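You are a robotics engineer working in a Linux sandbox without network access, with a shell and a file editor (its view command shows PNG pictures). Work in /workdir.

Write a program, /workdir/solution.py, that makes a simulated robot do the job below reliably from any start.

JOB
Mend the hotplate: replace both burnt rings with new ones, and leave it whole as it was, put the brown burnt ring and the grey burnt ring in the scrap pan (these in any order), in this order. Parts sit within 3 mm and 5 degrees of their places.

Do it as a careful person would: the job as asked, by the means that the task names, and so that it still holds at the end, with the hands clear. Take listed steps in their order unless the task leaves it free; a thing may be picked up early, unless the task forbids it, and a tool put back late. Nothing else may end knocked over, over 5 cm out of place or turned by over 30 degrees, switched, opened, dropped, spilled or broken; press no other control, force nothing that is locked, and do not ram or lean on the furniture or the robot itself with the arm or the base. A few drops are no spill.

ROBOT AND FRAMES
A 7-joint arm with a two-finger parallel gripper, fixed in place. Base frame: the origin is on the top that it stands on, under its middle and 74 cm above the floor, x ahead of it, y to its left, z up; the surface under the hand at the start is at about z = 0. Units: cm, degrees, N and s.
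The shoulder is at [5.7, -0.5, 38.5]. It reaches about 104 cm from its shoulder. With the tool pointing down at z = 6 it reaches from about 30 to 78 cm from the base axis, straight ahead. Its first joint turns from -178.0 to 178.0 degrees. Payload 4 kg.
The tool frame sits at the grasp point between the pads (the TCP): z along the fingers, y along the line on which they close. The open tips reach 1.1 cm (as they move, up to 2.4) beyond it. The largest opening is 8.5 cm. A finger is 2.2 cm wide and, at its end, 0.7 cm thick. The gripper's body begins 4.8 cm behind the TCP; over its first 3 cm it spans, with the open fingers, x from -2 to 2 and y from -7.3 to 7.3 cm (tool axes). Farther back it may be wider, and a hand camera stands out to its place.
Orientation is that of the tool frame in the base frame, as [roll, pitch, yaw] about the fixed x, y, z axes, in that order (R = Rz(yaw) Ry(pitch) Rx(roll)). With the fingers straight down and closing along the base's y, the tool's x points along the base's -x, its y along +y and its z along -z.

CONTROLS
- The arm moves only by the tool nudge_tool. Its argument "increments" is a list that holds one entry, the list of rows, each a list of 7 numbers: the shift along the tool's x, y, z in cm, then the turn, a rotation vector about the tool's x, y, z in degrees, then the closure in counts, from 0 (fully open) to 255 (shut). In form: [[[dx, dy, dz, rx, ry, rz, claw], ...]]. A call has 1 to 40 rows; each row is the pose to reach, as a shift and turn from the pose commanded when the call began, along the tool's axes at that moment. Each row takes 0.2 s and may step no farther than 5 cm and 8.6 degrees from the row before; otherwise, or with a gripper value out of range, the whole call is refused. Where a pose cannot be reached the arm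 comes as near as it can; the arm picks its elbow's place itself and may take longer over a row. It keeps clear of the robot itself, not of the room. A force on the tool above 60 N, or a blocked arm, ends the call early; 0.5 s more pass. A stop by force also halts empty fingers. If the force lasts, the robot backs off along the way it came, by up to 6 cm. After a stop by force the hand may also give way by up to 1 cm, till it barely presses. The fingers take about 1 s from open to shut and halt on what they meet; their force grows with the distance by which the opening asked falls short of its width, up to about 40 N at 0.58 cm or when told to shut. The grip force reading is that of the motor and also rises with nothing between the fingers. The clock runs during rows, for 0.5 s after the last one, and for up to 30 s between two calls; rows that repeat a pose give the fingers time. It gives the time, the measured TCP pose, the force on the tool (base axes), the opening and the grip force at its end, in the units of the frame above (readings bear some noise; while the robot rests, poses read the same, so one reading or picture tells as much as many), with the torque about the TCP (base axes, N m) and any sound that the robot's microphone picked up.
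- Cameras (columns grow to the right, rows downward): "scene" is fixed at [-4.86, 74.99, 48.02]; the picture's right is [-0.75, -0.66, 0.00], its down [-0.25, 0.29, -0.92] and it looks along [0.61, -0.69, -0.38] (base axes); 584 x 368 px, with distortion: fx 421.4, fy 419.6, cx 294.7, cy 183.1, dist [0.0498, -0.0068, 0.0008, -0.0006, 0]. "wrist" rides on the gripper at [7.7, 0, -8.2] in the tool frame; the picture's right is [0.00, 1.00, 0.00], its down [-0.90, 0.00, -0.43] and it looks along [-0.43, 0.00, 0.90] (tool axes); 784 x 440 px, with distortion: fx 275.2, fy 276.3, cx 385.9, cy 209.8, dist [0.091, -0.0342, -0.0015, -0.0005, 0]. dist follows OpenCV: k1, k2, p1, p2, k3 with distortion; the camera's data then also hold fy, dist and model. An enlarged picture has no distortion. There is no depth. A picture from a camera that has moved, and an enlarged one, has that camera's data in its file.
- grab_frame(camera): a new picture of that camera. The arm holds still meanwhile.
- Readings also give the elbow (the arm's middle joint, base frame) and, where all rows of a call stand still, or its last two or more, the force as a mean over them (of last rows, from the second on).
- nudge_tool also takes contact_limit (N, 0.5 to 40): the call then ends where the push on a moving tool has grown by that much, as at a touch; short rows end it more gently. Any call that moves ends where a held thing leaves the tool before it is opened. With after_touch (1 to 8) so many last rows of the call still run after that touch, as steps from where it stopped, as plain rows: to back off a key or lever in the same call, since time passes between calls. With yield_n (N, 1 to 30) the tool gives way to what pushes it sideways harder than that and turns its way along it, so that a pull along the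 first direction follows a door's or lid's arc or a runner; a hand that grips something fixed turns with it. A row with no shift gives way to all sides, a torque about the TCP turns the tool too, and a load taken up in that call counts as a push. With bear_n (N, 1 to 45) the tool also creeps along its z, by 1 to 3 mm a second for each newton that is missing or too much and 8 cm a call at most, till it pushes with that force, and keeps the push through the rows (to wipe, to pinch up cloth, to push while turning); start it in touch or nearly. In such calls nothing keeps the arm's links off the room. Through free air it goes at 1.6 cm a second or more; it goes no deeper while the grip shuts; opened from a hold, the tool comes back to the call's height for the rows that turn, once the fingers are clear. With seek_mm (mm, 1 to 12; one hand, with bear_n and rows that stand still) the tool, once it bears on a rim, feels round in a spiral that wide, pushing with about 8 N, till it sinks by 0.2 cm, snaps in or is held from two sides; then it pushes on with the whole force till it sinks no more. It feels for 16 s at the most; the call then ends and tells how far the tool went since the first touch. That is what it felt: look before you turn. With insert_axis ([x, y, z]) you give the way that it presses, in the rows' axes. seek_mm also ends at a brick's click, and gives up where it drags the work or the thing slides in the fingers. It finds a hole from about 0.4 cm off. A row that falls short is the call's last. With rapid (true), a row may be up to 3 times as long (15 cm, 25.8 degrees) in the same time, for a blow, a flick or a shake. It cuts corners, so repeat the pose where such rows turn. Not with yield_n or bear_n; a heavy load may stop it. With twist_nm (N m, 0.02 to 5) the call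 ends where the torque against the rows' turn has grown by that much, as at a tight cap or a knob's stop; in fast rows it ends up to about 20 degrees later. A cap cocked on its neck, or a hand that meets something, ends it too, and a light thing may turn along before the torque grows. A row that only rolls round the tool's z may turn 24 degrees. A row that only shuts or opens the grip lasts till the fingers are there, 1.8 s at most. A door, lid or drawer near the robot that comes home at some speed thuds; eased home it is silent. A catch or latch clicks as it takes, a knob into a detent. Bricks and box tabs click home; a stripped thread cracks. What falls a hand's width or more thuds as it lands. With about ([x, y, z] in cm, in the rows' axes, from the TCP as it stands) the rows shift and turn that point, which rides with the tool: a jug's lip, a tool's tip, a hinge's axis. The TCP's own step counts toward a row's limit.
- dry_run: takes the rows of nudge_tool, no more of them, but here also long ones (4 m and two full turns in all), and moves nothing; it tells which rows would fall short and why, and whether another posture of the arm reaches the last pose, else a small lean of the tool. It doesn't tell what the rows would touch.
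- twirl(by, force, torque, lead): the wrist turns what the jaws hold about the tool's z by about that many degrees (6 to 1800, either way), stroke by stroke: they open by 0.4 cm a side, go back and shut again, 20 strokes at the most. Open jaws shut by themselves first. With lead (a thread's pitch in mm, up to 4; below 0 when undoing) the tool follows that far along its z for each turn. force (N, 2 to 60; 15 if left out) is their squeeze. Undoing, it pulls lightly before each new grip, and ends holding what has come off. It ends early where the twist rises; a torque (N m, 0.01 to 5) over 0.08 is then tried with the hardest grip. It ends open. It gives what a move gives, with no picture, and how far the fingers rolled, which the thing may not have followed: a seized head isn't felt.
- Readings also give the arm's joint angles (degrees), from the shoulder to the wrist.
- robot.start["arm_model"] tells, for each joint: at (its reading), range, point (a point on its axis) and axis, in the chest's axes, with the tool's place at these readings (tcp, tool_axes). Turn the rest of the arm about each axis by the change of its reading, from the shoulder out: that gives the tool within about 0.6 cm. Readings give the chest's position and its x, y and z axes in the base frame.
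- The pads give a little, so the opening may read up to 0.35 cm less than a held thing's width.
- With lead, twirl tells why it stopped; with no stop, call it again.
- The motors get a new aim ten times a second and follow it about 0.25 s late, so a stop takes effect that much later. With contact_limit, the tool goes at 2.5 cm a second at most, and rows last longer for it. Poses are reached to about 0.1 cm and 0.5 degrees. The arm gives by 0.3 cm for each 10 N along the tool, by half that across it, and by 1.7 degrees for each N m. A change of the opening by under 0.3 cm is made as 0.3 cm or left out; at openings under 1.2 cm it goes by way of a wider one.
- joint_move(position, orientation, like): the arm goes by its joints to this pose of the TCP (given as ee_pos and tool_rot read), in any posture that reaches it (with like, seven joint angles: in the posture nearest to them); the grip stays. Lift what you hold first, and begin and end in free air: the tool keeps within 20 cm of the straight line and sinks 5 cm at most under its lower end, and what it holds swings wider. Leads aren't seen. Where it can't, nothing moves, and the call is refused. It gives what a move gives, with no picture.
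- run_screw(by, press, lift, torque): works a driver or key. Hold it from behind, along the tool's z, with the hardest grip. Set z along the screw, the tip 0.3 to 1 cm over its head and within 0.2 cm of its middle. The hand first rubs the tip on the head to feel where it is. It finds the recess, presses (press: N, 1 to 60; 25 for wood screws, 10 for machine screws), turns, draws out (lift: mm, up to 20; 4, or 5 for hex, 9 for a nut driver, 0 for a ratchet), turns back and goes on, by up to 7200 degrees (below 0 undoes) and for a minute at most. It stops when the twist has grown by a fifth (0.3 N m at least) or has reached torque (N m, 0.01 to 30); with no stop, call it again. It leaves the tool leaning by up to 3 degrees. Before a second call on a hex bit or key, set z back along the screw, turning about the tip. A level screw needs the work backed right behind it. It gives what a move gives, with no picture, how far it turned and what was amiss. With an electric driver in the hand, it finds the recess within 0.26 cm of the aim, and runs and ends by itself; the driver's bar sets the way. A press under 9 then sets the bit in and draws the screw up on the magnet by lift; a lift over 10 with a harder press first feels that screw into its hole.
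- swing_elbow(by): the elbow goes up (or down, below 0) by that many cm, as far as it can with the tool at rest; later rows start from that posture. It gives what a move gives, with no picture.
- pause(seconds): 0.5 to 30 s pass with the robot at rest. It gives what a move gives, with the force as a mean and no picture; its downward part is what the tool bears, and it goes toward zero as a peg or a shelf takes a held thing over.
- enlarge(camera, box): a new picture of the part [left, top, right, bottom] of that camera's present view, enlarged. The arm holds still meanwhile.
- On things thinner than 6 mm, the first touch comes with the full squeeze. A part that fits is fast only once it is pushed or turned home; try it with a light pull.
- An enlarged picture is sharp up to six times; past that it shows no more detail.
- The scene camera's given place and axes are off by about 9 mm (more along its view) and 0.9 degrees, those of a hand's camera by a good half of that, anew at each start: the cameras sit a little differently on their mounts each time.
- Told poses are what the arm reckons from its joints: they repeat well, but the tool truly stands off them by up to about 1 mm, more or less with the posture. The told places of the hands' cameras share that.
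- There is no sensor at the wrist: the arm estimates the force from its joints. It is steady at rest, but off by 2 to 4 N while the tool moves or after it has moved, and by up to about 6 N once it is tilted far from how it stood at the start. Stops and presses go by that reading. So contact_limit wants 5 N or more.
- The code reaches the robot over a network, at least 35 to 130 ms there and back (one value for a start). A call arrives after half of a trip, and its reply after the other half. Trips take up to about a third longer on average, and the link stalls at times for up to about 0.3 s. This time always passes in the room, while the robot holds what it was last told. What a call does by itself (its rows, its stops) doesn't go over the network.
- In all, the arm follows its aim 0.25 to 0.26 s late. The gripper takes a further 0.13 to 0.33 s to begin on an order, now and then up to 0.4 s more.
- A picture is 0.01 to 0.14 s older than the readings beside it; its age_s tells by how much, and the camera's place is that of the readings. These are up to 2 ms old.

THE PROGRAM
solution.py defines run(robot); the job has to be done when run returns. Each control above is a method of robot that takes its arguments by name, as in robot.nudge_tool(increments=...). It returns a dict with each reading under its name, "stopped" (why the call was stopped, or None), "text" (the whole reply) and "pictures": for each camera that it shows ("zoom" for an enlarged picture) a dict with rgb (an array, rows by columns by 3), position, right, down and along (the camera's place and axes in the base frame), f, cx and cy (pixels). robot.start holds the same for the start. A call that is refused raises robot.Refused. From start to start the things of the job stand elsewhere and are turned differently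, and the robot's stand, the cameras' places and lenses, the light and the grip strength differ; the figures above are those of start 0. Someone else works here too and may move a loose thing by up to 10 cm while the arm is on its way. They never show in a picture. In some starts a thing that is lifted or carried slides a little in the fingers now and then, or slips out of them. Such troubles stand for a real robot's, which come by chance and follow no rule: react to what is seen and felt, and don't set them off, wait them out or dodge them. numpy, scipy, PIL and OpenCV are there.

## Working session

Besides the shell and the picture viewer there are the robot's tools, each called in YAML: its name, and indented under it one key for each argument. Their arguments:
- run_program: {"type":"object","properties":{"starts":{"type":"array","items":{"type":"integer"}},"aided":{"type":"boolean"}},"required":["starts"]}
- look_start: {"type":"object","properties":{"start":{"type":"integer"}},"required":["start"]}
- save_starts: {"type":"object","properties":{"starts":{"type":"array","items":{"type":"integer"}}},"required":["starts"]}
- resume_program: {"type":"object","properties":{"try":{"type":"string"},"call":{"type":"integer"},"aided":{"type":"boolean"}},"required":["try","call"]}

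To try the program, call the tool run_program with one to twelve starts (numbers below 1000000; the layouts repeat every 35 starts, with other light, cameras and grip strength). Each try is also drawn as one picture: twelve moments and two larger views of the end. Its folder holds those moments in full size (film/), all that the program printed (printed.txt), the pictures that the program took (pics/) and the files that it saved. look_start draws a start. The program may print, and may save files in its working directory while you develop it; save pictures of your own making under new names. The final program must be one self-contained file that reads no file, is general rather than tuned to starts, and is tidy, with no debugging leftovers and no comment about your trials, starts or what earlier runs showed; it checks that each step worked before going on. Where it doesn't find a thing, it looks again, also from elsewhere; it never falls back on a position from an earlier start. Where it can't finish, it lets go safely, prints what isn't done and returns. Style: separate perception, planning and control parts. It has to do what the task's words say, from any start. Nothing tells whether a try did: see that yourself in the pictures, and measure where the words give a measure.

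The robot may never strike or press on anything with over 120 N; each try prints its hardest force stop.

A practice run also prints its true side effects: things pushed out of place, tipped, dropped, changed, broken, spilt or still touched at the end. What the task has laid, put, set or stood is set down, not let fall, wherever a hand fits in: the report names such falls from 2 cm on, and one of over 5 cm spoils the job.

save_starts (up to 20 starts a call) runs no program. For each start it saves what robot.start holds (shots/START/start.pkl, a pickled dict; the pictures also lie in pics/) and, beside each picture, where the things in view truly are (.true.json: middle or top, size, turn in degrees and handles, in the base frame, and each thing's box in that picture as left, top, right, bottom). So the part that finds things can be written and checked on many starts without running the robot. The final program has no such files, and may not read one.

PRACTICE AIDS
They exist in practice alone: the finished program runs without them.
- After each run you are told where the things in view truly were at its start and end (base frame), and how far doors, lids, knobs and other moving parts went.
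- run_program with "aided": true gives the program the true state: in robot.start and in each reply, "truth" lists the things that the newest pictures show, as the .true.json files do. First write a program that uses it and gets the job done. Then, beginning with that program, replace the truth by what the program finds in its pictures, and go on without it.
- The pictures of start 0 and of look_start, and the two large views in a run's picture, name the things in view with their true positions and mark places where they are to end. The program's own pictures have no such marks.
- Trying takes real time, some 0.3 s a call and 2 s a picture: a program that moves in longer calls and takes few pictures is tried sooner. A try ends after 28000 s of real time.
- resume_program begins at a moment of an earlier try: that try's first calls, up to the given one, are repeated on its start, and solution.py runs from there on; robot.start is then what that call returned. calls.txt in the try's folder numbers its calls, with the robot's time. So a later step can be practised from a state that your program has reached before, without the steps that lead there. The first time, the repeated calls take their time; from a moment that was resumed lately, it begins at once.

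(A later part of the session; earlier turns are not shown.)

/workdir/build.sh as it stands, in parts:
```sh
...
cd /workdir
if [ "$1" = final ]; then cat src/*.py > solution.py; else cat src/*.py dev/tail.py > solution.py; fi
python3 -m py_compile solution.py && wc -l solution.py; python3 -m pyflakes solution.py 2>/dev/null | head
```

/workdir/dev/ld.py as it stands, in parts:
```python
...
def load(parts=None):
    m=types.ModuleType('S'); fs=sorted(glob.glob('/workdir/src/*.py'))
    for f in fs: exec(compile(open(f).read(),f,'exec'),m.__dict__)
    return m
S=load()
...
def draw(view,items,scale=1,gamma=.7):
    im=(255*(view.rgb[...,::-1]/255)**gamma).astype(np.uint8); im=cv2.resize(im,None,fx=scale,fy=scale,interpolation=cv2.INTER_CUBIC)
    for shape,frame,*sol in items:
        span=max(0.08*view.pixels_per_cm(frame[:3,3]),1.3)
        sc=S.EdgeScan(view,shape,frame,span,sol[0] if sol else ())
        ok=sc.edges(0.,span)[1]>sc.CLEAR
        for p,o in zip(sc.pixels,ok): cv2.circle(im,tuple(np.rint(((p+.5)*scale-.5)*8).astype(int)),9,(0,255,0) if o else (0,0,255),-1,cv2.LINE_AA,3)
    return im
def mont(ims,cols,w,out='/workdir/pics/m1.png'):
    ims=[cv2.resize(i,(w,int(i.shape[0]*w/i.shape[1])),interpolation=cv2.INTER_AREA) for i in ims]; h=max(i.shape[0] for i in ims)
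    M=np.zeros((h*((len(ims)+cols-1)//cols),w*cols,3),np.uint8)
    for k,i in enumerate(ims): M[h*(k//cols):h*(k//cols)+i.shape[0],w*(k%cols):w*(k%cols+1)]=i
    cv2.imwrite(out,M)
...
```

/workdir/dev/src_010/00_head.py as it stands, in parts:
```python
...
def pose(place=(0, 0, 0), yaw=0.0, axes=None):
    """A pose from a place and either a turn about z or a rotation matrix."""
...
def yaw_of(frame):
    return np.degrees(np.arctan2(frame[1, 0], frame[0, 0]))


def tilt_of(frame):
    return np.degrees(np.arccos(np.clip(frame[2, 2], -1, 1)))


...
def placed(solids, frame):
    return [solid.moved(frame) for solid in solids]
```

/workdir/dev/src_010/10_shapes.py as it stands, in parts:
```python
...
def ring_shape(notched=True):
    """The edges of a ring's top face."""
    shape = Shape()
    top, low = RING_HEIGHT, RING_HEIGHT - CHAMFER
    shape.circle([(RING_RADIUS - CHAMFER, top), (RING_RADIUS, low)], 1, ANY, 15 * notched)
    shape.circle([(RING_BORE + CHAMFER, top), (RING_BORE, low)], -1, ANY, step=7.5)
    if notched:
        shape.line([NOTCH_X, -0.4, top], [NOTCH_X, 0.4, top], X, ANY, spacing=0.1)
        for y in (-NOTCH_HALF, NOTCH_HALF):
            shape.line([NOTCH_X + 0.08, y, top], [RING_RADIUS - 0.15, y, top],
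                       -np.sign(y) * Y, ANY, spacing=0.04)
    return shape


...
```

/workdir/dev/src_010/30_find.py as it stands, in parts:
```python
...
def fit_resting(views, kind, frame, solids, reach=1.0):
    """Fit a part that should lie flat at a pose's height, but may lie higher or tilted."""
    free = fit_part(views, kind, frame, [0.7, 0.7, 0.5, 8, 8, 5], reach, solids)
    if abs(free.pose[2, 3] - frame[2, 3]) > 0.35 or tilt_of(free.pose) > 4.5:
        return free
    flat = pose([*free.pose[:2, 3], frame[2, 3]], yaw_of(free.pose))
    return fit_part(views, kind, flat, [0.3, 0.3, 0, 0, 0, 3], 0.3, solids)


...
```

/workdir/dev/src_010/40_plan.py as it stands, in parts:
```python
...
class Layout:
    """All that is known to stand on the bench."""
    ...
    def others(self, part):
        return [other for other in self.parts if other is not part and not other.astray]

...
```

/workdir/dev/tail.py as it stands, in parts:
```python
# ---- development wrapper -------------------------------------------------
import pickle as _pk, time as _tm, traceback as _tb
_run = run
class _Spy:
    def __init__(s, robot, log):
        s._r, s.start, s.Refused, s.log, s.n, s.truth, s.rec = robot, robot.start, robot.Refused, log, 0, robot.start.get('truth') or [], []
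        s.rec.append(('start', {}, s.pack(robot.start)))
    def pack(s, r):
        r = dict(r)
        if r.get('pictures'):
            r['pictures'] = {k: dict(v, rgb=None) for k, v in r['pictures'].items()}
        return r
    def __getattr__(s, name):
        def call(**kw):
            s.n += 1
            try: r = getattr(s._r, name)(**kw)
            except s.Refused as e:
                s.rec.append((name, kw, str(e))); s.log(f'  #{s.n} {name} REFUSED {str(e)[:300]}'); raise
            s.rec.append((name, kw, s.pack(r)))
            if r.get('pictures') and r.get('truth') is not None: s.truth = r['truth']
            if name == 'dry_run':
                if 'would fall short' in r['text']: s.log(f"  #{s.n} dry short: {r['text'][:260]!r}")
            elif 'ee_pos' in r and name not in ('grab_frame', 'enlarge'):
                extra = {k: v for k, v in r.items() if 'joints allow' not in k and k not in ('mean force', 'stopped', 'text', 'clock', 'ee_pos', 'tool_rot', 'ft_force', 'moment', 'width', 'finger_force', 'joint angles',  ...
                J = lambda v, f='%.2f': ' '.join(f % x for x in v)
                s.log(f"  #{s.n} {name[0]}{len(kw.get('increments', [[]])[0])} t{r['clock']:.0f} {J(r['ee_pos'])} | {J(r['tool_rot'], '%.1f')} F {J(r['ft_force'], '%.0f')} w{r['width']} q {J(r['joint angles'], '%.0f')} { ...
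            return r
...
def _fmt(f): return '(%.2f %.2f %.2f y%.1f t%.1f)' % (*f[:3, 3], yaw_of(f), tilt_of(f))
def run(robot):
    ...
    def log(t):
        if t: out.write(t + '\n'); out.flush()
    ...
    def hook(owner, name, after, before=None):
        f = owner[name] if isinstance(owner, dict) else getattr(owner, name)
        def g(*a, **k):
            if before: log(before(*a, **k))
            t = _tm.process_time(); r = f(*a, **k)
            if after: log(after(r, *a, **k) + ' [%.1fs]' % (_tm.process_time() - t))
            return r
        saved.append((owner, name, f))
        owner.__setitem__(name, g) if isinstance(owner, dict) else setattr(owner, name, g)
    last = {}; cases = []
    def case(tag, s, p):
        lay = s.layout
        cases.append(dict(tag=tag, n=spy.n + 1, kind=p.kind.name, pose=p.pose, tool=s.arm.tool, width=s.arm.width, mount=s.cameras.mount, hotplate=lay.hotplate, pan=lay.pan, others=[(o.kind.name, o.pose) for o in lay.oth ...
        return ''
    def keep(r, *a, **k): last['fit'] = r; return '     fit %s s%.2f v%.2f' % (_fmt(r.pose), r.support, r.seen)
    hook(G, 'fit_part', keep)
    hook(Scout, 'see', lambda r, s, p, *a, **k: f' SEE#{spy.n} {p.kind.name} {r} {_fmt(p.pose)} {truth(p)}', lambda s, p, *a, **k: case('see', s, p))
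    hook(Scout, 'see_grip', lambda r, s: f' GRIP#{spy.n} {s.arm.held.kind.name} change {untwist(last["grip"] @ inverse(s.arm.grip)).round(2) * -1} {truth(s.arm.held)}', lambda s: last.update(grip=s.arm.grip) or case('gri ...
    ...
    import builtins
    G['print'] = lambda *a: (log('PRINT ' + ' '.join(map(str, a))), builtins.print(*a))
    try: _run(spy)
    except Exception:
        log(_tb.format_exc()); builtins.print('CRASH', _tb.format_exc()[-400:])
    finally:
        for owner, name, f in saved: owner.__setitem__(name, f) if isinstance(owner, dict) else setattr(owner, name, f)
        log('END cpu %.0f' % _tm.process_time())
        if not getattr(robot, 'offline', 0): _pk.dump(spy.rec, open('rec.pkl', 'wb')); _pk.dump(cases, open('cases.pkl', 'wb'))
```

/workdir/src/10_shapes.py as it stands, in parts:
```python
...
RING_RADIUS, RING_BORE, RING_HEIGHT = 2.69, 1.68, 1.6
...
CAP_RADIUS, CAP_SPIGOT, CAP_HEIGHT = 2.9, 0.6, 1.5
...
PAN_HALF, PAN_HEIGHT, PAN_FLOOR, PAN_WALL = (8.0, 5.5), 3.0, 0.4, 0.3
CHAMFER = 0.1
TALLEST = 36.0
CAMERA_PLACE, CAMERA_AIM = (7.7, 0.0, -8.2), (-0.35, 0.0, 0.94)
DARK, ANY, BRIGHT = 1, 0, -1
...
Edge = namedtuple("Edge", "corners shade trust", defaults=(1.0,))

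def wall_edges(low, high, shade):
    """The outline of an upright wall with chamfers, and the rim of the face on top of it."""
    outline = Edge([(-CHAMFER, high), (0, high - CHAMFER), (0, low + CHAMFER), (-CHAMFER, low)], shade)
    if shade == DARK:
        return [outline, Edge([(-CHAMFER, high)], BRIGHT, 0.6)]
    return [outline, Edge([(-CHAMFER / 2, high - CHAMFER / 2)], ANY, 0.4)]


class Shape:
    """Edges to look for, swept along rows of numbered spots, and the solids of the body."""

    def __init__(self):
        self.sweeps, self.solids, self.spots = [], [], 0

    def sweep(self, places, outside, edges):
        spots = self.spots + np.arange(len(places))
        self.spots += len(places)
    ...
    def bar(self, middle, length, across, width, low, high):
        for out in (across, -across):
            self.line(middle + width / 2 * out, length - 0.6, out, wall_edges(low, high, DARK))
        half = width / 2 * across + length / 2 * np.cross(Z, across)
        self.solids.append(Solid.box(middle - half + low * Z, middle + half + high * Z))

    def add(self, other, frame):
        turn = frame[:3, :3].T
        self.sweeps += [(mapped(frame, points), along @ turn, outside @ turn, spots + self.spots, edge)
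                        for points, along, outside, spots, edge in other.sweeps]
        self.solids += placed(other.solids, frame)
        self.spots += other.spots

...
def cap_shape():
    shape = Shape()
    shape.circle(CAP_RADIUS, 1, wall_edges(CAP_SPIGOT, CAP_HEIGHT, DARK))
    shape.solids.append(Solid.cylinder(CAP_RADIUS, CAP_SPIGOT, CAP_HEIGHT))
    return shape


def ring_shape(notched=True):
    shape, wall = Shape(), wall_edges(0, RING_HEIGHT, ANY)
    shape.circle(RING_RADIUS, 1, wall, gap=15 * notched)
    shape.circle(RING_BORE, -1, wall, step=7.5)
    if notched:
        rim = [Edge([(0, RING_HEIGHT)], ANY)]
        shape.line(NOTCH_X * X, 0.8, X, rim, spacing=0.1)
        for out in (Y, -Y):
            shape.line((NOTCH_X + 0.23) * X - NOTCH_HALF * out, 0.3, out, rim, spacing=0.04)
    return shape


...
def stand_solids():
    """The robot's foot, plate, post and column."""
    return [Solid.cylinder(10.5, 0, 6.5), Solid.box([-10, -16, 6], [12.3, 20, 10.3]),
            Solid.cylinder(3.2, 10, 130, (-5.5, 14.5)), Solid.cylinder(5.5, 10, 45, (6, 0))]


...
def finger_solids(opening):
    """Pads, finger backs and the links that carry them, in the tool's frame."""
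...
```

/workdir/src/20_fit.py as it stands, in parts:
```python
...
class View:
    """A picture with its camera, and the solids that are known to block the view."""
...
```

```bash
cd /workdir && python3 - <<'E'
p='src/10_shapes.py'; s=open(p).read()
a=s.index('def wall_edges'); b=s.index('class Shape:')
s=s[:a]+'''def wall_edges(low, high, shade, chamfer):
    """The outline of an upright wall with chamfers, and the rim of the face on top of it."""
    outline = Edge([(-chamfer, high), (0, high - chamfer), (0, low + chamfer), (-chamfer, low)], shade)
    if shade == DARK:
        return [outline, Edge([(-chamfer, high)], BRIGHT, 0.6)]
    return [outline, Edge([(-chamfer / 2, high - chamfer / 2)], ANY, 0.4)]


'''+s[b:]
s=s.replace("wall_edges(low, high, DARK))","wall_edges(low, high, DARK, 0.08))").replace("wall_edges(CAP_SPIGOT, CAP_HEIGHT, DARK)","wall_edges(CAP_SPIGOT, CAP_HEIGHT, DARK, 0.05)").replace("wall_edges(0, RING_HEIGHT, ANY)","wall_edges(0, RING_HEIGHT, ANY, 0.1)").replace("CHAMFER = 0.1\n","")
open(p,'w').write(s)
p='src/30_find.py'; s=open(p).read()
s=s.replace("RING_BORE + CHAMFER","RING_BORE + 0.05").replace("> 0.35 or tilt_of(free.pose) > 4.5","> 0.4 or tilt_of(free.pose) > 5.5")
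open(p,'w').write(s)
p='dev/tail.py'; s=open(p).read()
s=s.replace("import pickle as _pk, time as _tm, traceback as _tb","import json as _js, time as _tm, traceback as _tb")
s=s.replace("""robot.start.get('truth') or [], []
        s.rec.append(('start', {}, s.pack(robot.start)))
    def pack(s, r):
        r = dict(r)
        if r.get('pictures'):
            r['pictures'] = {k: dict(v, rgb=None) for k, v in r['pictures'].items()}
        return r
""","""robot.start.get('truth') or [], []
        s.pics, s.known, s.held = 0, {}, lambda: None
    def watch(s):
        for t in s.truth:
            if 'knob' in t['name']:
                if abs(t['now']) > 1: s.log(f'   KNOB {t}')
                continue
            c = np.array(t.get('centre', t.get('top'))); old = s.known.setdefault(t['name'], [])
            h = s.held()
            if h is not None and h.kind.name.split()[-1] in t['name'] and np.linalg.norm(h.middle - c) < 1.5: continue
            if all(np.linalg.norm(c - o) > 0.3 for o in old):
                old.append(c); s.log(f"   TRUE#{s.n} {t['name']} {c.tolist()} y{t.get('yaw')} t{t.get('tilt')}")
""")
s=s.replace("s.rec.append((name, kw, str(e))); ","").replace("            s.rec.append((name, kw, s.pack(r)))\n","            if r.get('pictures'): s.pics += 1\n")
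s=s.replace("s.truth = r['truth']\n","s.truth = r['truth']; s.watch()\n")
a=s.index("    last = {}; cases = []"); b=s.index("    def keep(")
s=s[:a]+'''    last = {}; cases = open('cases.txt', 'w')
    def dump(**k): cases.write(_js.dumps(k, default=lambda o: o.round(4).tolist() if hasattr(o, 'tolist') else str(o)) + '\\n'); cases.flush()
    def case(tag, s, p):
        last['case'] = dict(tag=tag, kind=p.kind.name, pose=p.pose, others=[(o.kind.name, o.pose) for o in s.layout.others(p)], pan=s.layout.pan, hotplate=s.layout.hotplate)
        return ''
    def shot(r, s, *a):
        spy.held = lambda: s.arm.held
        dump(n=spy.n, pic=spy.pics, tool=s.arm.tool, width=s.arm.width, mount=s.mount, truth=spy.truth, **last.pop('case', {})); return ''
    hook(Cameras, 'from_hand', shot)
'''+s[b:]
s=s.replace("if after: log(after(r, *a, **k) + ' [%.1fs]' % (_tm.process_time() - t))","t = _tm.process_time() - t; m = after and after(r, *a, **k)\n            if m: log(m + (' [%.1fs]' % t) * (t > 0.6))")
s=s.replace("        if not getattr(robot, 'offline', 0): _pk.dump(spy.rec, open('rec.pkl', 'wb')); _pk.dump(cases, open('cases.pkl', 'wb'))\n","")
s=s.replace("return '     fit %s s%.2f v%.2f' % (_fmt(r.pose), r.support, r.seen)","return '     fit %s s%.2f v%.2f' % (_fmt(r.pose), r.support, r.seen)")
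open(p,'w').write(s)
E
./build.sh && cd dev && python3 fake.py 3
```

```text
1637 solution.py
3 cpu 5 robot 292 0/6->40 0/36->47 0/51->58 0/89->21 0/17->6 0/40->6 0/-5->-39 0/-35->29 0/70->70 0/91->-110 0/29->-35 0/-39->-5 30/72->-1 20/-104->-35
```

run_program:
  starts: [2,11,3,5,7,8]
  aided: true

```text
start 2: the program ran to its end; ended at 499 s after 319 calls; force stops 0; side effects: none; picture: runs/011_start2/film.png
truly, at the start (base frame, cm): new flame ring middle [31.6, 23.2, 0.8], turned 121.0 degrees; burner cap middle [47.4, -16.3, 11.7], turned 135.0 degrees; pan grate middle [47.4, -16.3, 11.3], turned 135.0 degrees; new flame ring middle [22.3, 19.3, 0.8], turned 3.0 degrees; burner cap middle [33.2, -2.1, 11.7], turned 135.0 degrees; pan grate middle [33.2, -2.1, 11.3], turned 135.0 degrees; burnt ring middle [47.4, -16.3, 10.7], turned 135.0 degrees; burnt ring middle [33.2, -2.1, 10.7], turned 135.0 degrees; scrap top [74.6, -25.9, 0.4], turned 147.0 degrees; salvaged hotplate right knob middle [41.8, 6.4, 4.5], turned to 0.0 degrees (shut 0.0, open 90.0); salvaged hotplate middle [39.6, -9.9, 5.6], turned 135.0 degrees; salvaged hotplate left knob middle [55.9, -7.7, 4.5], turned to 0.0 degrees (shut 0.0, open 90.0)
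truly, at the end (base frame, cm): new flame ring middle [47.4, -16.3, 10.7], turned 135.0 degrees; burner cap middle [47.3, -16.2, 11.7], turned 134.0 degrees; pan grate middle [47.4, -16.3, 11.3], turned 135.0 degrees; new flame ring middle [33.3, -2.1, 10.7], turned 135.0 degrees; burner cap middle [33.3, -2.2, 11.7], turned 135.0 degrees; pan grate middle [33.3, -2.1, 11.3], turned 135.0 degrees; burnt ring middle [77.1, -27.8, 1.2], turned 132.0 degrees; burnt ring middle [71.3, -24.1, 1.2], turned 117.0 degrees; scrap top [74.6, -25.9, 0.4], turned 147.0 degrees; scrap pan middle [74.6, -25.9, 1.5], turned 147.0 degrees; salvaged hotplate left knob middle [55.9, -7.7, 4.5], turned to 0.0 degrees (shut 0.0, open 90.0); salvaged hotplate middle [39.6, -9.9, 5.6], turned 135.0 degrees
truly, parts that move: salvaged hotplate right knob turns from 0 (shut) to 90 (open) degrees: 0 at the start, 0 to 0 on the way, 0 at the end; salvaged hotplate left knob turns from 0 (shut) to 90 (open) degrees: 0 at the start, 0 to 0 on the way, 0 at the end

start 11: the program ran to its end; ended at 436 s after 286 calls; force stops 0; side effects: none; picture: runs/011_start11/film.png
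truly, at the start (base frame, cm): new flame ring middle [32.1, 31.2, 0.8], turned 20.0 degrees; burner cap middle [50.0, 12.0, 11.7], turned 180.0 degrees; pan grate middle [50.0, 12.0, 11.3], turned 180.0 degrees; new flame ring middle [10.7, 26.1, 0.8], turned -101.0 degrees; burner cap middle [30.0, 12.0, 11.7], turned 180.0 degrees; pan grate middle [30.0, 12.0, 11.3], turned 180.0 degrees; burnt ring middle [50.0, 12.0, 10.7], turned 180.0 degrees; burnt ring middle [30.0, 12.0, 10.7], turned 180.0 degrees; scrap top [76.2, 21.6, 0.4], turned -169.0 degrees; salvaged hotplate middle [40.0, 11.0, 5.6], turned 180.0 degrees; salvaged hotplate left knob middle [50.0, 24.1, 4.5], turned to 0.0 degrees (shut 0.0, open 90.0); leaflet middle [42.2, -17.7, 13.3], turned 177.0 degrees; salvaged hotplate right knob middle [30.0, 24.1, 4.5], turned to 0.0 degrees (shut 0.0, open 90.0)
truly, at the end (base frame, cm): new flame ring middle [50.0, 12.0, 10.7], turned 180.0 degrees; burner cap middle [50.1, 12.0, 11.7], turned -180.0 degrees; pan grate middle [50.1, 12.0, 11.3], turned 180.0 degrees; new flame ring middle [29.9, 12.0, 10.7], turned 180.0 degrees; burner cap middle [30.0, 12.0, 11.7], turned 180.0 degrees; pan grate middle [30.0, 12.1, 11.3], turned 180.0 degrees; burnt ring middle [79.2, 22.3, 1.2], turned 177.0 degrees; burnt ring middle [73.6, 21.1, 1.2], turned -139.0 degrees; scrap top [76.2, 21.6, 0.4], turned -169.0 degrees; scrap pan middle [76.2, 21.6, 1.5], turned -169.0 degrees; salvaged hotplate left knob middle [50.0, 24.1, 4.5], turned to 0.0 degrees (shut 0.0, open 90.0); salvaged hotplate middle [40.0, 11.0, 5.6], turned 180.0 degrees
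truly, parts that move: salvaged hotplate left knob turns from 0 (shut) to 90 (open) degrees: 0 at the start, 0 to 0 on the way, 0 at the end; salvaged hotplate right knob turns from 0 (shut) to 90 (open) degrees: 0 at the start, 0 to 0 on the way, 0 at the end

start 3: the program ran to its end; ended at 494 s after 339 calls; force stops 0; side effects: none; picture: runs/011_start3/film.png
truly, at the start (base frame, cm): new flame ring middle [44.0, 35.8, 0.8], turned -88.0 degrees; burner cap middle [55.0, 17.0, 11.7], turned 180.0 degrees; pan grate middle [55.0, 17.0, 11.3], turned 180.0 degrees; new flame ring middle [16.5, 28.7, 0.8], turned 61.0 degrees; burner cap middle [35.0, 17.0, 11.7], turned 180.0 degrees; pan grate middle [35.0, 17.0, 11.3], turned 180.0 degrees; burnt ring middle [55.0, 17.0, 10.7], turned 180.0 degrees; burnt ring middle [35.0, 17.0, 10.7], turned 180.0 degrees; scrap top [82.8, 27.3, 0.4], turned -144.0 degrees; salvaged hotplate right knob middle [35.0, 29.1, 4.5], turned to 0.0 degrees (shut 0.0, open 90.0); salvaged hotplate middle [45.0, 16.0, 5.6], turned 180.0 degrees
truly, at the end (base frame, cm): new flame ring middle [55.0, 17.0, 10.7], turned 180.0 degrees; burner cap middle [55.1, 17.1, 11.7], turned 179.0 degrees; pan grate middle [55.1, 16.9, 11.3], turned -180.0 degrees; new flame ring middle [35.0, 17.0, 10.7], turned -180.0 degrees; burner cap middle [35.0, 17.0, 11.7], turned -180.0 degrees; pan grate middle [35.0, 16.9, 11.3], turned 180.0 degrees; burnt ring middle [85.5, 28.9, 1.2], turned 126.0 degrees; burnt ring middle [80.0, 24.9, 1.2], turned -129.0 degrees; scrap top [82.8, 27.3, 0.4], turned -144.0 degrees; scrap pan middle [82.8, 27.3, 1.5], turned -144.0 degrees; salvaged hotplate left knob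 middle [55.0, 29.1, 4.5], turned to 0.0 degrees (shut 0.0, open 90.0); salvaged hotplate middle [45.0, 16.0, 5.6], turned 180.0 degrees
truly, parts that move: salvaged hotplate right knob turns from 0 (shut) to 90 (open) degrees: 0 at the start, 0 to 0 on the way, 0 at the end; salvaged hotplate left knob turns from 0 (shut) to 90 (open) degrees: 0 at the start, 0 to 0 on the way, 0 at the end
the new ring slipped out of the fingers; trying again

start 5: the program ran to its end; ended at 227 s after 157 calls; force stops 0; side effects: none; picture: runs/011_start5/film.png
truly, at the start (base frame, cm): new flame ring middle [37.2, 29.8, 0.8], turned -130.0 degrees; burner cap middle [60.0, 12.0, 11.7], turned -180.0 degrees; pan grate middle [60.0, 12.0, 11.3], turned -180.0 degrees; new flame ring middle [22.7, 23.6, 0.8], turned 173.0 degrees; burner cap middle [40.0, 12.0, 11.7], turned -180.0 degrees; pan grate middle [40.0, 12.0, 11.3], turned -180.0 degrees; burnt ring middle [60.0, 12.0, 10.7], turned -180.0 degrees; burnt ring middle [40.0, 12.0, 10.7], turned -180.0 degrees; scrap top [83.1, 23.7, 0.4], turned -172.0 degrees; leaflet middle [59.2, -14.3, 13.3], turned -180.0 degrees; salvaged hotplate middle [50.0, 11.0, 5.6], turned -180.0 degrees; salvaged hotplate right knob middle [40.0, 24.1, 4.5], turned to 0.0 degrees (shut 0.0, open 90.0)
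truly, at the end (base frame, cm): new flame ring middle [60.0, 12.0, 10.7], turned 180.0 degrees; burner cap middle [60.1, 12.0, 11.7], turned 179.0 degrees; pan grate middle [44.6, 12.2, 12.5], turned -142.0 degrees; new flame ring middle [22.7, 23.6, 0.8], turned 173.0 degrees; burner cap middle [40.0, 12.0, 11.7], turned 180.0 degrees; pan grate middle [40.0, 12.0, 11.3], turned -180.0 degrees; burnt ring middle [80.1, 6.5, 0.8], turned 135.0 degrees; scrap top [83.1, 23.7, 0.4], turned -172.0 degrees; salvaged hotplate middle [50.0, 11.0, 5.6], turned 180.0 degrees; salvaged hotplate right knob middle [40.0, 24.1, 4.5], turned to 0.0 degrees (shut 0.0, open 90.0); salvaged hotplate left knob middle [60.0, 24.1, 4.5], turned to 0.0 degrees (shut 0.0, open 90.0); leaflet middle [59.2, -14.3, 13.3], turned -180.0 degrees
truly, parts that move: salvaged hotplate right knob turns from 0 (shut) to 90 (open) degrees: 0 at the start, 0 to 0 on the way, 0 at the end; salvaged hotplate left knob turns from 0 (shut) to 90 (open) degrees: -0 at the start, -0 to -0 on the way, 0 at the end
the grate slipped out of the fingers; trying again
Not done: the grate was not found again

start 7: the program ran to its end; ended at 127 s after 82 calls; force stops 0; side effects: none; picture: runs/011_start7/film.png
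truly, at the start (base frame, cm): new flame ring middle [33.9, 29.2, 0.8], turned -15.0 degrees; burner cap middle [60.0, 12.0, 11.7], turned 180.0 degrees; pan grate middle [60.0, 12.0, 11.3], turned 180.0 degrees; new flame ring middle [20.3, 26.3, 0.8], turned 75.0 degrees; burner cap middle [40.0, 12.0, 11.7], turned 180.0 degrees; pan grate middle [40.0, 12.0, 11.3], turned 180.0 degrees; burnt ring middle [60.0, 12.0, 10.7], turned 180.0 degrees; burnt ring middle [40.0, 12.0, 10.7], turned 180.0 degrees; scrap top [81.7, 11.7, 0.4], turned 172.0 degrees; salvaged hotplate middle [50.0, 11.0, 5.6], turned 180.0 degrees; salvaged hotplate left knob middle [60.0, 24.1, 4.5], turned to 0.0 degrees (shut 0.0, open 90.0); leaflet middle [44.9, -18.9, 13.3], turned -166.0 degrees; salvaged hotplate right knob middle [40.0, 24.1, 4.5], turned to 0.0 degrees (shut 0.0, open 90.0); scrap pan middle [81.7, 11.7, 1.5], turned 172.0 degrees
truly, at the end (base frame, cm): new flame ring middle [33.9, 29.2, 0.8], turned -15.0 degrees; burner cap middle [60.0, 12.0, 11.7], turned 180.0 degrees; pan grate middle [40.1, 12.0, 12.2], turned -135.0 degrees; new flame ring middle [20.3, 26.3, 0.8], turned 75.0 degrees; burner cap middle [40.0, 12.0, 11.7], turned 180.0 degrees; pan grate middle [40.0, 12.0, 11.3], turned 180.0 degrees; burnt ring middle [60.1, 12.0, 10.7], turned 180.0 degrees; burnt ring middle [40.0, 12.0, 10.7], turned 180.0 degrees; scrap top [81.7, 11.7, 0.4], turned 172.0 degrees; salvaged hotplate middle [50.0, 11.0, 5.6], turned 180.0 degrees; salvaged hotplate left knob middle [60.0, 24.1, 4.5], turned to 0.0 degrees (shut 0.0, open 90.0); salvaged hotplate right knob middle [40.0, 24.1, 4.5], turned to 0.0 degrees (shut 0.0, open 90.0); scrap pan middle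 [81.7, 11.7, 1.5], turned 172.0 degrees; leaflet middle [44.9, -18.9, 13.3], turned -166.0 degrees
truly, parts that move: salvaged hotplate left knob turns from 0 (shut) to 90 (open) degrees: 0 at the start, 0 to 0 on the way, 0 at the end; salvaged hotplate right knob turns from 0 (shut) to 90 (open) degrees: 0 at the start, 0 to 0 on the way, 0 at the end
the cap slipped out of the fingers; trying again
Not done: the cap was not found again

start 8: the program ran to its end; ended at 535 s after 384 calls; force stops 0; side effects: none; picture: runs/011_start8/film.png
truly, at the start (base frame, cm): new flame ring middle [21.0, 19.7, 0.8], turned -65.0 degrees; burner cap middle [60.0, 12.0, 11.7], turned 180.0 degrees; pan grate middle [60.0, 12.0, 11.3], turned 180.0 degrees; new flame ring middle [18.0, 28.6, 0.8], turned 36.0 degrees; burner cap middle [40.0, 12.0, 11.7], turned 180.0 degrees; pan grate middle [40.0, 12.0, 11.3], turned 180.0 degrees; burnt ring middle [60.0, 12.0, 10.7], turned 180.0 degrees; burnt ring middle [40.0, 12.0, 10.7], turned 180.0 degrees; scrap top [85.6, 22.9, 0.4], turned 171.0 degrees; salvaged hotplate right knob middle [40.0, 24.1, 4.5], turned to 0.0 degrees (shut 0.0, open 90.0); salvaged hotplate middle [50.0, 11.0, 5.6], turned 180.0 degrees; salvaged hotplate left knob middle [60.0, 24.1, 4.5], turned to -0.0 degrees (shut 0.0, open 90.0)
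truly, at the end (base frame, cm): new flame ring middle [60.0, 12.0, 10.7], turned 180.0 degrees; burner cap middle [60.0, 12.0, 11.7], turned 180.0 degrees; pan grate middle [59.9, 12.0, 11.3], turned 180.0 degrees; new flame ring middle [40.0, 12.1, 10.7], turned -180.0 degrees; burner cap middle [40.0, 12.1, 11.7], turned 180.0 degrees; pan grate middle [40.0, 11.9, 11.3], turned -180.0 degrees; burnt ring middle [88.6, 22.3, 1.2], turned -160.0 degrees; burnt ring middle [81.8, 23.6, 1.2], turned -126.0 degrees; scrap top [85.6, 22.9, 0.4], turned 171.0 degrees; scrap pan middle [85.6, 22.9, 1.5], turned 171.0 degrees; salvaged hotplate left knob middle [60.0, 24.1, 4.5], turned to 0.0 degrees (shut 0.0, open 90.0); salvaged hotplate middle [50.0, 11.0, 5.6], turned 180.0 degrees; salvaged hotplate right knob middle [40.0, 24.1, 4.5], turned to 0.0 degrees (shut 0.0, open 90.0)
truly, parts that move: salvaged hotplate right knob turns from 0 (shut) to 90 (open) degrees: 0 at the start, 0 to 0 on the way, 0 at the end; salvaged hotplate left knob turns from 0 (shut) to 90 (open) degrees: -0 at the start, -0 to -0 on the way, 0 at the end
Not done: the burnt ring could not be put in its place
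```

```bash
cd /workdir/runs && for s in 3 5 7; do echo == $s; grep -B9 -A14 'slipped' 011_start$s/log.txt | grep -v '^     fit' | cut -c1-170; done; ls -la 011_start5
```

```text
== 3
  #208 n1 t314 16.26 28.59 11.01 | 180.0 0.1 -179.6 F -2 -1 -0 w7.08 q 31 53 -58 132 77 44 33  
 SEE#209 new ring True (16.47 28.72 0.00 y-29.1 t0.0) err(-0.03 0.02 0.00 y-0.1) true[16.5, 28.7, 0.8] t0
  #210 n5 t316 16.47 28.71 4.79 | 179.8 -0.3 -179.0 F -2 -0 0 w7.08 q 35 63 -50 132 94 43 23  
  #211 n5 t318 16.44 28.72 2.36 | -179.7 -0.1 -179.0 F -1 -1 0 w7.08 q 36 66 -48 131 98 44 19  
  #212 n1 t319 16.45 28.72 2.37 | -179.8 0.3 -179.0 F -2 0 0 w5.21 q 36 66 -48 132 99 44 18  
  #213 n9 t322 16.54 28.79 10.87 | 179.9 -0.3 -179.1 F -0 -1 -1 w5.21 q 31 53 -57 132 77 44 35  
  #215 n25 t324 17.95 27.77 11.65 | 179.9 -0.3 161.7 F -2 -0 1 w1.96 q 28 50 -56 132 74 42 21 STOP row 5: the held thing left the tool; the commanded pose is now the meas
PRINT the new ring slipped out of the fingers; trying again
  #216 n1 t326 17.94 27.76 11.62 | 179.9 -0.3 161.8 F -2 -0 1 w7.08 q 28 51 -56 132 74 41 21  
  #218 n9 t328 19.92 25.57 15.53 | -179.8 -14.7 131.8 F -1 -2 -0 w7.08 q 3 46 -62 136 62 29 19  
   TRUE#219 new flame ring [16.7, 28.4, 0.8] y73.0 t0
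 SEE#220 new ring True (16.61 28.44 0.00 y-17.6 t0.0) err(-0.09 0.04 0.00 y-0.6) true[16.7, 28.4, 0.8] t0
 PLAN yaw 27 lean 0 roll -62->84 open 7.0 goal (34.88 17.02 9.90 y90.0 t0.0)
  #223 n21 t335 16.65 28.49 10.86 | -179.6 0.0 27.3 F -2 -0 0 w7.08 q 52 38 -24 133 54 18 -96  
== 5
  #125 n1 t191 40.02 11.92 25.09 | -179.8 -0.3 90.5 F -1 1 1 w5.48 q -11 24 -40 115 20 48 50  
 SEE#126 grate True (40.01 11.99 9.40 y135.4 t0.0) err(0.11 0.09 -0.05 y0.4) true[39.9, 11.9, 12.2] t0
  #127 n5 t193 40.00 12.00 19.00 | -180.0 0.1 90.5 F -1 1 2 w5.48 q -5 31 -33 119 28 38 43  
  #128 n6 t195 40.00 12.01 16.47 | -179.9 0.1 90.4 F 2 0 2 w5.48 q -2 34 -30 120 31 33 41  
  #129 n1 t196 39.96 11.99 16.48 | -179.9 0.1 90.4 F 1 -0 2 w3.15 q -2 34 -30 120 31 33 41  
  #130 n10 t199 40.09 12.01 25.02 | -179.9 0.1 90.4 F 0 1 -5 w3.15 q -11 25 -40 115 22 48 49  
  #132 n11 t200 47.19 12.04 24.71 | -179.9 -0.1 74.1 F -1 0 2 w0.0 q -7 31 -33 103 21 52 38 STOP row 5: the held thing left the tool; the commanded pose is now the measur
PRINT the grate slipped out of the fingers; trying again
  #133 n1 t202 47.24 12.05 24.71 | -179.9 -0.1 74.1 F -1 -0 2 w5.48 q -7 31 -33 103 21 52 38  
  #135 n6 t204 46.32 9.21 23.95 | -179.9 -14.8 74.2 F -1 0 2 w5.48 q -28 31 -43 112 12 38 56  
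   TRUE#136 pan grate [44.6, 12.2, 12.5] y-142.0 t5
 SEE#137 grate False (47.19 12.07 17.63 y119.1 t0.2) err(2.59 -0.14 7.88 y-8.9) true[44.6, 12.2, 12.5] t5
  #139 n14 t208 44.35 11.34 23.96 | -179.7 -15.3 13.9 F -1 -1 1 w5.48 q 8 18 -10 124 10 23 -12  
 SEE#141 grate False (47.19 12.07 17.63 y119.1 t0.2) err(2.59 -0.14 7.88 y-8.9) true[44.6, 12.2, 12.5] t5
  #143 n24 t214 49.25 9.95 23.92 | -179.8 -14.9 133.9 F -2 1 1 w5.48 q -26 47 -54 91 26 66 102  
 SEE#145 grate False (47.19 12.07 17.63 y119.1 t0.2) err(2.59 -0.14 7.88 y-8.9) true[44.6, 12.2, 12.5] t5
== 7
  #56 n10 t91 60.04 12.03 21.54 | -180.0 0.0 89.8 F -0 1 -0 w4.05 q -7 49 -37 78 30 63 55  
  #57 n1 t93 60.04 12.03 21.55 | -180.0 0.0 89.8 F -1 1 -0 w7.44 q -7 49 -37 78 30 63 55  
 SEE#58 cap True (60.07 12.00 10.90 y89.9 t0.0) err(0.07 0.00 -0.05 y-0.1) true[60.0, 12.0, 11.7] t0
  #59 n5 t94 60.06 11.94 15.69 | -180.0 0.0 89.8 F 0 0 1 w7.44 q -6 54 -36 81 34 56 53  
  #60 n6 t96 60.12 12.04 13.07 | -180.0 0.0 90.3 F -0 -0 -0 w7.44 q -6 56 -34 82 35 54 52  
  #61 n1 t98 60.12 12.03 13.11 | -180.0 0.0 90.3 F -0 -0 0 w5.79 q -6 56 -34 82 35 54 52  
  #62 n10 t100 60.04 12.02 16.63 | 179.8 0.0 89.8 F -1 -0 -0 w2.49 q -6 53 -36 81 34 57 53 STOP row 6: the held thing left the tool; the commanded pose is now the measure
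PRINT the cap slipped out of the fingers; trying again
  #63 n1 t101 60.06 12.04 16.62 | 179.8 -0.1 89.8 F -1 -0 0 w7.47 q -6 53 -36 81 34 57 53  
  #65 n6 t103 60.02 9.00 23.99 | 179.9 -14.8 89.9 F 1 -0 0 w7.47 q -23 50 -47 80 23 60 68  
total 1896
drwxr-xr-x  4 agent agent    4096 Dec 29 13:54 .
drwxr-xr-x 19 agent agent    4096 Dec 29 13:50 ..
-rw-r--r--  1 agent agent    3249 Jan  1  1970 calls.txt
-rw-r--r--  1 agent agent  113564 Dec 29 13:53 cases.txt
drwxr-xr-x  2 agent agent    4096 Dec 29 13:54 film
-rw-r--r--  1 agent agent 1697199 Jan  1  1970 film.png
-rw-r--r--  1 agent agent   14990 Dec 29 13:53 log.txt
drwxr-xr-x  2 agent agent    4096 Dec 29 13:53 pics
-rw-r--r--  1 agent agent      91 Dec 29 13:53 printed.txt
-rw-r--r--  1 agent agent   77838 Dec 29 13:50 solution.py
```

```bash
cd /workdir/runs && for s in 2 11 3 5 7 8; do echo == $s; grep -E 'HOTPLATE|TRUE|LOOSE|PLAN none| False' 011_start$s/log.txt | grep -vE 'TRUE#(3|6|9) ' | cut -c1-130 | grep -vE 'TRUE.*(grate|cap|burnt|leaflet)'; done; tail -42 011_start8/log.txt | cut -c1-170
```

```text
== 2
   TRUE#12 scrap pan [74.6, -25.9, 1.5] y147.0 t0
HOTPLATE True guess (39.33 -10.00 0.00 y45.0 t0.0) -> (40.43 -9.21 0.00 y44.9 t0.0) mount [-0.18 -0.3   0.9  -0.21 -0.41 -0.52] [2
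LOOSE pan (75.03 -25.99 0.00 y147.0 t0.0) rings ['(22.46 19.37 0.00 y-88.2 t0.0)', '(31.84 23.14 0.00 y29.9 t0.0)'] [14.7s]
   TRUE#138 new flame ring [47.4, -16.3, 10.7] y135.0 t0
   TRUE#241 new flame ring [33.3, -2.1, 10.7] y135.0 t0
 PAN#278 False (75.03 -25.99 0.00 y147.0 t0.0) [{'name': 'scrap', 'top': [74.6, -25.9, 0.4], 'size': [15.4, 10.4], 'yaw': 147.0}]
== 11
   TRUE#12 scrap pan [76.2, 21.6, 1.5] y-169.0 t0
HOTPLATE True guess (40.67 11.33 0.00 y90.0 t0.0) -> (40.04 12.11 0.00 y90.0 t0.0) mount [-0.49  0.2   0.52 -0.38 -0.17 -0.32] [2.
LOOSE pan (76.28 21.73 0.00 y10.6 t0.0) rings ['(31.99 31.36 0.00 y-68.9 t0.0)', '(10.55 26.21 0.00 y168.4 t0.0)'] [5.0s]
   TRUE#102 new flame ring [50.0, 12.1, 10.7] y180.0 t0
   TRUE#211 new flame ring [29.9, 12.0, 10.7] y180.0 t0
== 3
   TRUE#12 scrap pan [82.8, 27.3, 1.5] y-144.0 t0
HOTPLATE True guess (44.67 17.33 0.00 y90.0 t0.0) -> (44.88 17.02 0.00 y90.0 t0.0) mount [-0.33 -0.2   0.52 -0.05  0.42  0.08] [2.
LOOSE pan (82.85 27.08 0.00 y36.1 t0.0) rings ['(43.84 35.91 0.00 y-177.1 t0.0)', '(16.23 28.81 0.00 y-29.6 t0.0)'] [9.1s]
   TRUE#119 new flame ring [54.9, 17.0, 10.7] y180.0 t0
   TRUE#219 new flame ring [16.7, 28.4, 0.8] y73.0 t0
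   TRUE#242 new flame ring [35.0, 17.1, 10.7] y-180.0 t0
 PAN#279 False (82.85 27.08 0.00 y36.1 t0.0) [{'name': 'scrap', 'top': [82.8, 27.3, 0.4], 'size': [15.4, 10.4], 'yaw': -144.0}]
 PAN#282 False (82.85 27.08 0.00 y36.1 t0.0) [{'name': 'scrap', 'top': [82.8, 27.3, 0.4], 'size': [15.4, 10.4], 'yaw': -144.0}]
 PAN#310 False (82.85 27.08 0.00 y36.1 t0.0) [{'name': 'scrap', 'top': [82.8, 27.3, 0.4], 'size': [15.4, 10.4], 'yaw': -144.0}]
 PAN#313 False (82.85 27.08 0.00 y36.1 t0.0) [{'name': 'scrap', 'top': [82.8, 27.3, 0.4], 'size': [15.4, 10.4], 'yaw': -144.0}]
== 5
   TRUE#12 scrap pan [83.1, 23.7, 1.5] y-172.0 t0
HOTPLATE True guess (50.00 12.67 0.00 y90.0 t0.0) -> (50.10 11.99 0.00 y90.0 t0.0) mount [-0.01  0.04 -0.16 -0.31  0.42  0.11] [2.
LOOSE pan (82.93 23.33 0.00 y8.3 t0.0) rings ['(37.31 29.74 0.00 y139.2 t0.0)', '(22.59 23.76 0.00 y83.0 t0.0)'] [7.1s]
   TRUE#104 new flame ring [60.0, 12.0, 10.7] y180.0 t0
 SEE#137 grate False (47.19 12.07 17.63 y119.1 t0.2) err(2.59 -0.14 7.88 y-8.9) true[44.6, 12.2, 12.5] t5
 SEE#141 grate False (47.19 12.07 17.63 y119.1 t0.2) err(2.59 -0.14 7.88 y-8.9) true[44.6, 12.2, 12.5] t5
 SEE#145 grate False (47.19 12.07 17.63 y119.1 t0.2) err(2.59 -0.14 7.88 y-8.9) true[44.6, 12.2, 12.5] t5
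 SEE#149 grate False (47.19 12.07 17.63 y119.1 t0.2) err(2.59 -0.14 7.88 y-8.9) true[44.6, 12.2, 12.5] t5
 SEE#153 grate False (47.19 12.07 17.63 y119.1 t0.2) err(2.59 -0.14 7.88 y-8.9) true[44.6, 12.2, 12.5] t5
 SEE#157 grate False (47.19 12.07 17.63 y119.1 t0.2) err(2.59 -0.14 7.88 y-8.9) true[44.6, 12.2, 12.5] t5
== 7
   TRUE#12 scrap pan [81.7, 11.7, 1.5] y172.0 t0
HOTPLATE True guess (50.67 12.67 0.00 y90.0 t0.0) -> (50.04 11.98 0.00 y89.9 t0.0) mount [ 0.59  0.48  0.14 -0.36  0.25 -1.18] [2.
LOOSE pan (81.66 11.43 0.00 y172.1 t0.0) rings ['(33.96 29.14 0.00 y-105.8 t0.0)', '(20.44 26.27 0.00 y148.4 t0.0)'] [7.0s]
 SEE#76 cap False (55.95 -4.15 14.42 y89.4 t0.0) err(-4.05 -16.15 3.47 y-0.6) true[60.0, 12.0, 11.7] t0
== 8
   TRUE#12 scrap pan [85.6, 22.9, 1.5] y171.0 t0
HOTPLATE True guess (48.67 11.33 0.00 y90.0 t0.0) -> (50.00 12.00 0.00 y90.0 t0.0) mount [-0.21 -0.18 -0.68  0.46 -0.52 -0.01] [2.
LOOSE pan (85.50 22.69 0.00 y170.5 t0.0) rings ['(20.79 19.66 0.00 y-154.9 t0.0)', '(17.80 28.78 0.00 y-50.8 t0.0)'] [10.7s]
   TRUE#114 new flame ring [60.1, 12.0, 10.7] y180.0 t0
   TRUE#217 new flame ring [40.0, 12.1, 10.7] y-180.0 t0
 PAN#254 False (85.50 22.69 0.00 y170.5 t0.0) [{'name': 'scrap', 'top': [85.6, 22.9, 0.4], 'size': [15.4, 10.4], 'yaw': 171.0}]
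 PAN#257 False (85.50 22.69 0.00 y170.5 t0.0) [{'name': 'scrap', 'top': [85.6, 22.9, 0.4], 'size': [15.4, 10.4], 'yaw': 171.0}]
 PAN#264 False (85.50 22.69 0.00 y170.5 t0.0) [{'name': 'scrap', 'top': [85.6, 22.9, 0.4], 'size': [15.4, 10.4], 'yaw': 171.0}]
 PAN#284 False (85.50 22.69 0.00 y170.5 t0.0) [{'name': 'scrap', 'top': [85.6, 22.9, 0.4], 'size': [15.4, 10.4], 'yaw': 171.0}]
  #350 n1 t496 81.31 23.65 2.73 | 179.9 -23.9 7.0 F -1 -1 -2 w6.05 q 23 76 10 49 -6 32 -11  
  #351 n10 t499 78.81 23.34 10.35 | 179.9 -23.9 7.1 F -1 -2 -2 w6.05 q 24 65 10 59 -5 33 -11  
     fit (81.89 23.70 -0.04 y142.5 t2.5) s0.97 v1.00
 SEE#352 burnt ring True (81.89 23.70 -0.04 y142.5 t2.5) err(-0.08 -0.01 -0.44 y-0.5) true[82.0, 23.7, 1.2] t0
 PLAN yaw 8 lean 20 roll -31->-32 open 6.0 goal (81.83 23.65 0.40 y142.5 t0.0)
  #355 n3 t500 79.47 23.29 10.64 | -179.8 -20.1 7.3 F -1 -2 -2 w6.05 q 22 68 9 51 -6 42 -10  
     fit (81.84 23.71 -0.06 y142.5 t2.0) s0.97 v1.00
     fit (81.88 23.70 -0.04 y142.5 t0.0) s0.97 v1.00
 SEE#356 burnt ring True (81.88 23.70 -0.04 y142.5 t0.0) err(-0.12 0.00 -0.44 y-0.5) true[82.0, 23.7, 1.2] t0
  #357 n5 t502 81.36 23.76 5.08 | 178.4 -22.0 8.4 F -1 -3 -1 w6.05 q 23 75 10 46 -5 39 -11  
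  #358 n6 t504 81.37 23.61 2.62 | 178.9 -22.4 7.7 F -0 -2 -2 w6.05 q 23 77 10 46 -5 36 -11  
  #359 n1 t506 81.42 23.68 2.73 | 179.1 -22.6 7.7 F -0 -1 1 w5.4 q 23 77 10 46 -5 36 -11  
  #360 n9 t508 79.07 23.47 10.43 | 178.3 -21.9 8.0 F -1 -2 -4 w5.4 q 24 67 10 54 -4 38 -11  
  #362 n2 t509 79.06 23.27 11.20 | -179.9 -22.8 7.3 F -1 -2 -5 w5.4 q 23 65 9 57 -5 36 -10  
     fit (79.66 23.39 8.95 y142.5 t1.6) s0.97 v0.97
 GRIP#363 burnt ring change [ 0.4  -0.04 -0.42  0.   -1.8  -0.  ] err(-0.02 -0.01 0.05 y-0.5) true[79.7, 23.4, 9.7] t1
  #364 n8 t511 81.18 23.53 4.19 | 180.0 -24.4 7.4 F 0 -1 -3 w5.4 q 22 74 9 51 -5 32 -11  
  #365 n4 t513 81.33 23.57 2.73 | 179.8 -24.7 7.5 F 0 -2 1 w5.4 q 23 75 9 51 -5 30 -11  
  #366 n1 t514 81.22 23.61 2.57 | -180.0 -24.5 7.5 F 0 -1 1 w6.05 q 22 75 9 50 -5 30 -11  
  #367 n10 t516 78.79 23.21 10.43 | -180.0 -24.5 7.5 F -0 -2 -3 w6.05 q 23 65 9 60 -4 31 -10  
     fit (81.85 23.68 -0.05 y142.5 t2.3) s0.97 v1.00
 SEE#368 burnt ring True (81.85 23.68 -0.05 y142.5 t2.3) err(-0.11 -0.03 -0.45 y-0.5) true[82.0, 23.7, 1.2] t0
 PLAN yaw 8 lean 20 roll -31->-32 open 6.0 goal (81.83 23.65 0.40 y142.5 t0.0)
  #371 n3 t518 79.43 23.34 10.71 | 179.9 -19.8 7.5 F -0 -2 -4 w6.05 q 22 68 8 50 -5 43 -10  
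     fit (81.85 23.67 -0.07 y142.5 t1.8) s0.97 v1.00
     fit (81.89 23.67 -0.05 y142.5 t0.0) s0.97 v1.00
 SEE#372 burnt ring True (81.89 23.67 -0.05 y142.5 t0.0) err(-0.11 -0.03 -0.45 y-0.5) true[82.0, 23.7, 1.2] t0
  #373 n5 t520 81.38 23.69 5.00 | 178.9 -21.9 7.9 F -1 -2 -3 w6.05 q 23 75 9 46 -4 39 -11  
  #374 n5 t521 81.40 23.67 2.58 | 178.9 -22.0 7.9 F -1 -2 -1 w6.05 q 22 77 9 45 -4 37 -11  
  #375 n1 t523 81.46 23.72 2.75 | 179.0 -22.6 8.0 F -2 -1 0 w5.4 q 22 77 9 46 -4 36 -11  
  #376 n9 t525 79.13 23.40 10.42 | 178.7 -22.1 8.0 F 0 -2 -4 w5.4 q 24 66 9 55 -4 38 -11  
  #378 n2 t526 79.16 23.22 11.29 | -179.8 -22.3 7.5 F -1 -2 -6 w5.4 q 22 65 8 56 -4 37 -10  
     fit (79.66 23.31 9.05 y142.5 t2.0) s0.97 v0.98
 GRIP#379 burnt ring change [ 0.38 -0.01 -0.47  0.   -1.73 -0.  ] err(-0.02 0.01 0.05 y-1.5) true[79.7, 23.3, 9.8] t1
  #380 n8 t528 81.25 23.56 4.11 | -179.8 -24.4 7.5 F 0 -2 -4 w5.4 q 22 74 8 51 -5 32 -10  
  #381 n4 t530 81.30 23.57 2.75 | 179.6 -24.2 7.7 F -1 -1 0 w5.4 q 22 76 9 50 -4 31 -11  
  #382 n1 t532 81.28 23.55 2.73 | 179.5 -24.2 7.8 F -1 -1 -2 w6.05 q 22 76 9 50 -4 31 -11  
  #383 n10 t534 78.77 23.29 10.39 | 179.5 -24.2 7.8 F 0 -2 -3 w6.05 q 24 65 9 60 -4 32 -11  
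     fit (81.77 23.64 -0.02 y142.5 t2.4) s0.97 v1.00
 SEE#384 burnt ring True (81.77 23.64 -0.02 y142.5 t2.4) err(-0.00 0.02 -0.42 y-1.5) true[81.8, 23.6, 1.2] t0
PRINT Not done: the burnt ring could not be put in its place
END cpu 32
```

```bash
cd /workdir/dev && cat >> ld.py <<'E'
KINDS={k.name:k for k in (S.NEW_RING,S.BURNT_RING,S.CAP,S.GRATE)}
NAMES = {'new ring': 'new flame ring', 'burnt ring': 'burnt ring', 'cap': 'burner cap', 'grate': 'pan grate'}
class Case:
    def __init__(s,run,d,f):
        s.run,s.file=run,f; s.tag=None
        for k,v in d.items(): setattr(s,k,np.array(v) if k in('tool','mount','pose','pan','hotplate') and v is not None else v)
        if s.tag: s.kind=KINDS[s.kind]
    def view(s,mount=None):
        p=json.load(open(s.file[:-4]+'.json')); p['rgb']=cv2.imread(s.file)[...,::-1]
        return S.View(p,s.mount if mount is None else mount,S.placed(S.finger_solids(s.width),s.tool)+S.stand_solids())
    def layout(s):
        L=S.Layout(); L.hotplate,L.pan=s.hotplate,s.pan
        for k,p in s.others: L.add(KINDS[k],np.array(p))
        return L
    def true(s,kind=None,near=None):
        kind=kind or s.kind; near=s.pose[:3,3] if near is None else near
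        c=[t for t in s.truth if t['name']==NAMES[kind.name]]
        return min(c,key=lambda t:np.linalg.norm(t['centre']-near-kind.height/2*S.Z)) if c else None
def cases(run):
    out=[]
    for d in sorted(glob.glob(f'/workdir/runs/{run}*')):
        fs=sorted(glob.glob(d+'/pics/*.png'),key=lambda f:int(f.split('/')[-1].split('_')[0]))[2:]
        try: L=open(d+'/cases.txt').read().splitlines()
        except OSError: continue
        for l in L:
            c=json.loads(l)
            if c['pic']<=len(fs): out.append(Case(d.split('/')[-1],c,fs[c['pic']-1]))
    return out
def case(run,n): return [c for c in cases(run) if c.n==n][0]
def fmt(f): return '(%.2f %.2f %.2f y%.1f t%.1f)' % (*f[:3, 3], S.yaw_of(f), S.tilt_of(f))
E
cat > c.py <<'E'
import sys
from ld import *
ims=[]
for a in sys.argv[3:]:
    r,ns=a.split(':'); C={c.n:c for c in cases(r)}
    for n in ns.split(','):
        im=draw(C[int(n)].view(),[]); cv2.putText(im,r[-2:]+':'+n,(5,25),0,.8,(0,255,255),2); ims.append(im)
mont(ims,int(sys.argv[1]),int(sys.argv[2]))
E
grep -o '"n": [0-9]*' ../runs/011_start7/cases.txt | tr '\n' ' '; python3 c.py 3 520 011_start7:66,69 011_start5:136,140,152 011_start3:279,282 011_start8:254,368
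```

```text
"n": 3 "n": 6 "n": 9 "n": 12 "n": 15 "n": 18 "n": 21 "n": 24 "n": 27 "n": 30 "n": 33 "n": 36 "n": 41 "n": 48 "n": 53 "n": 58 "n": 66 "n": 69 "n": 72 "n": 75 "n": 76 "n": 79 "n": 82 
```

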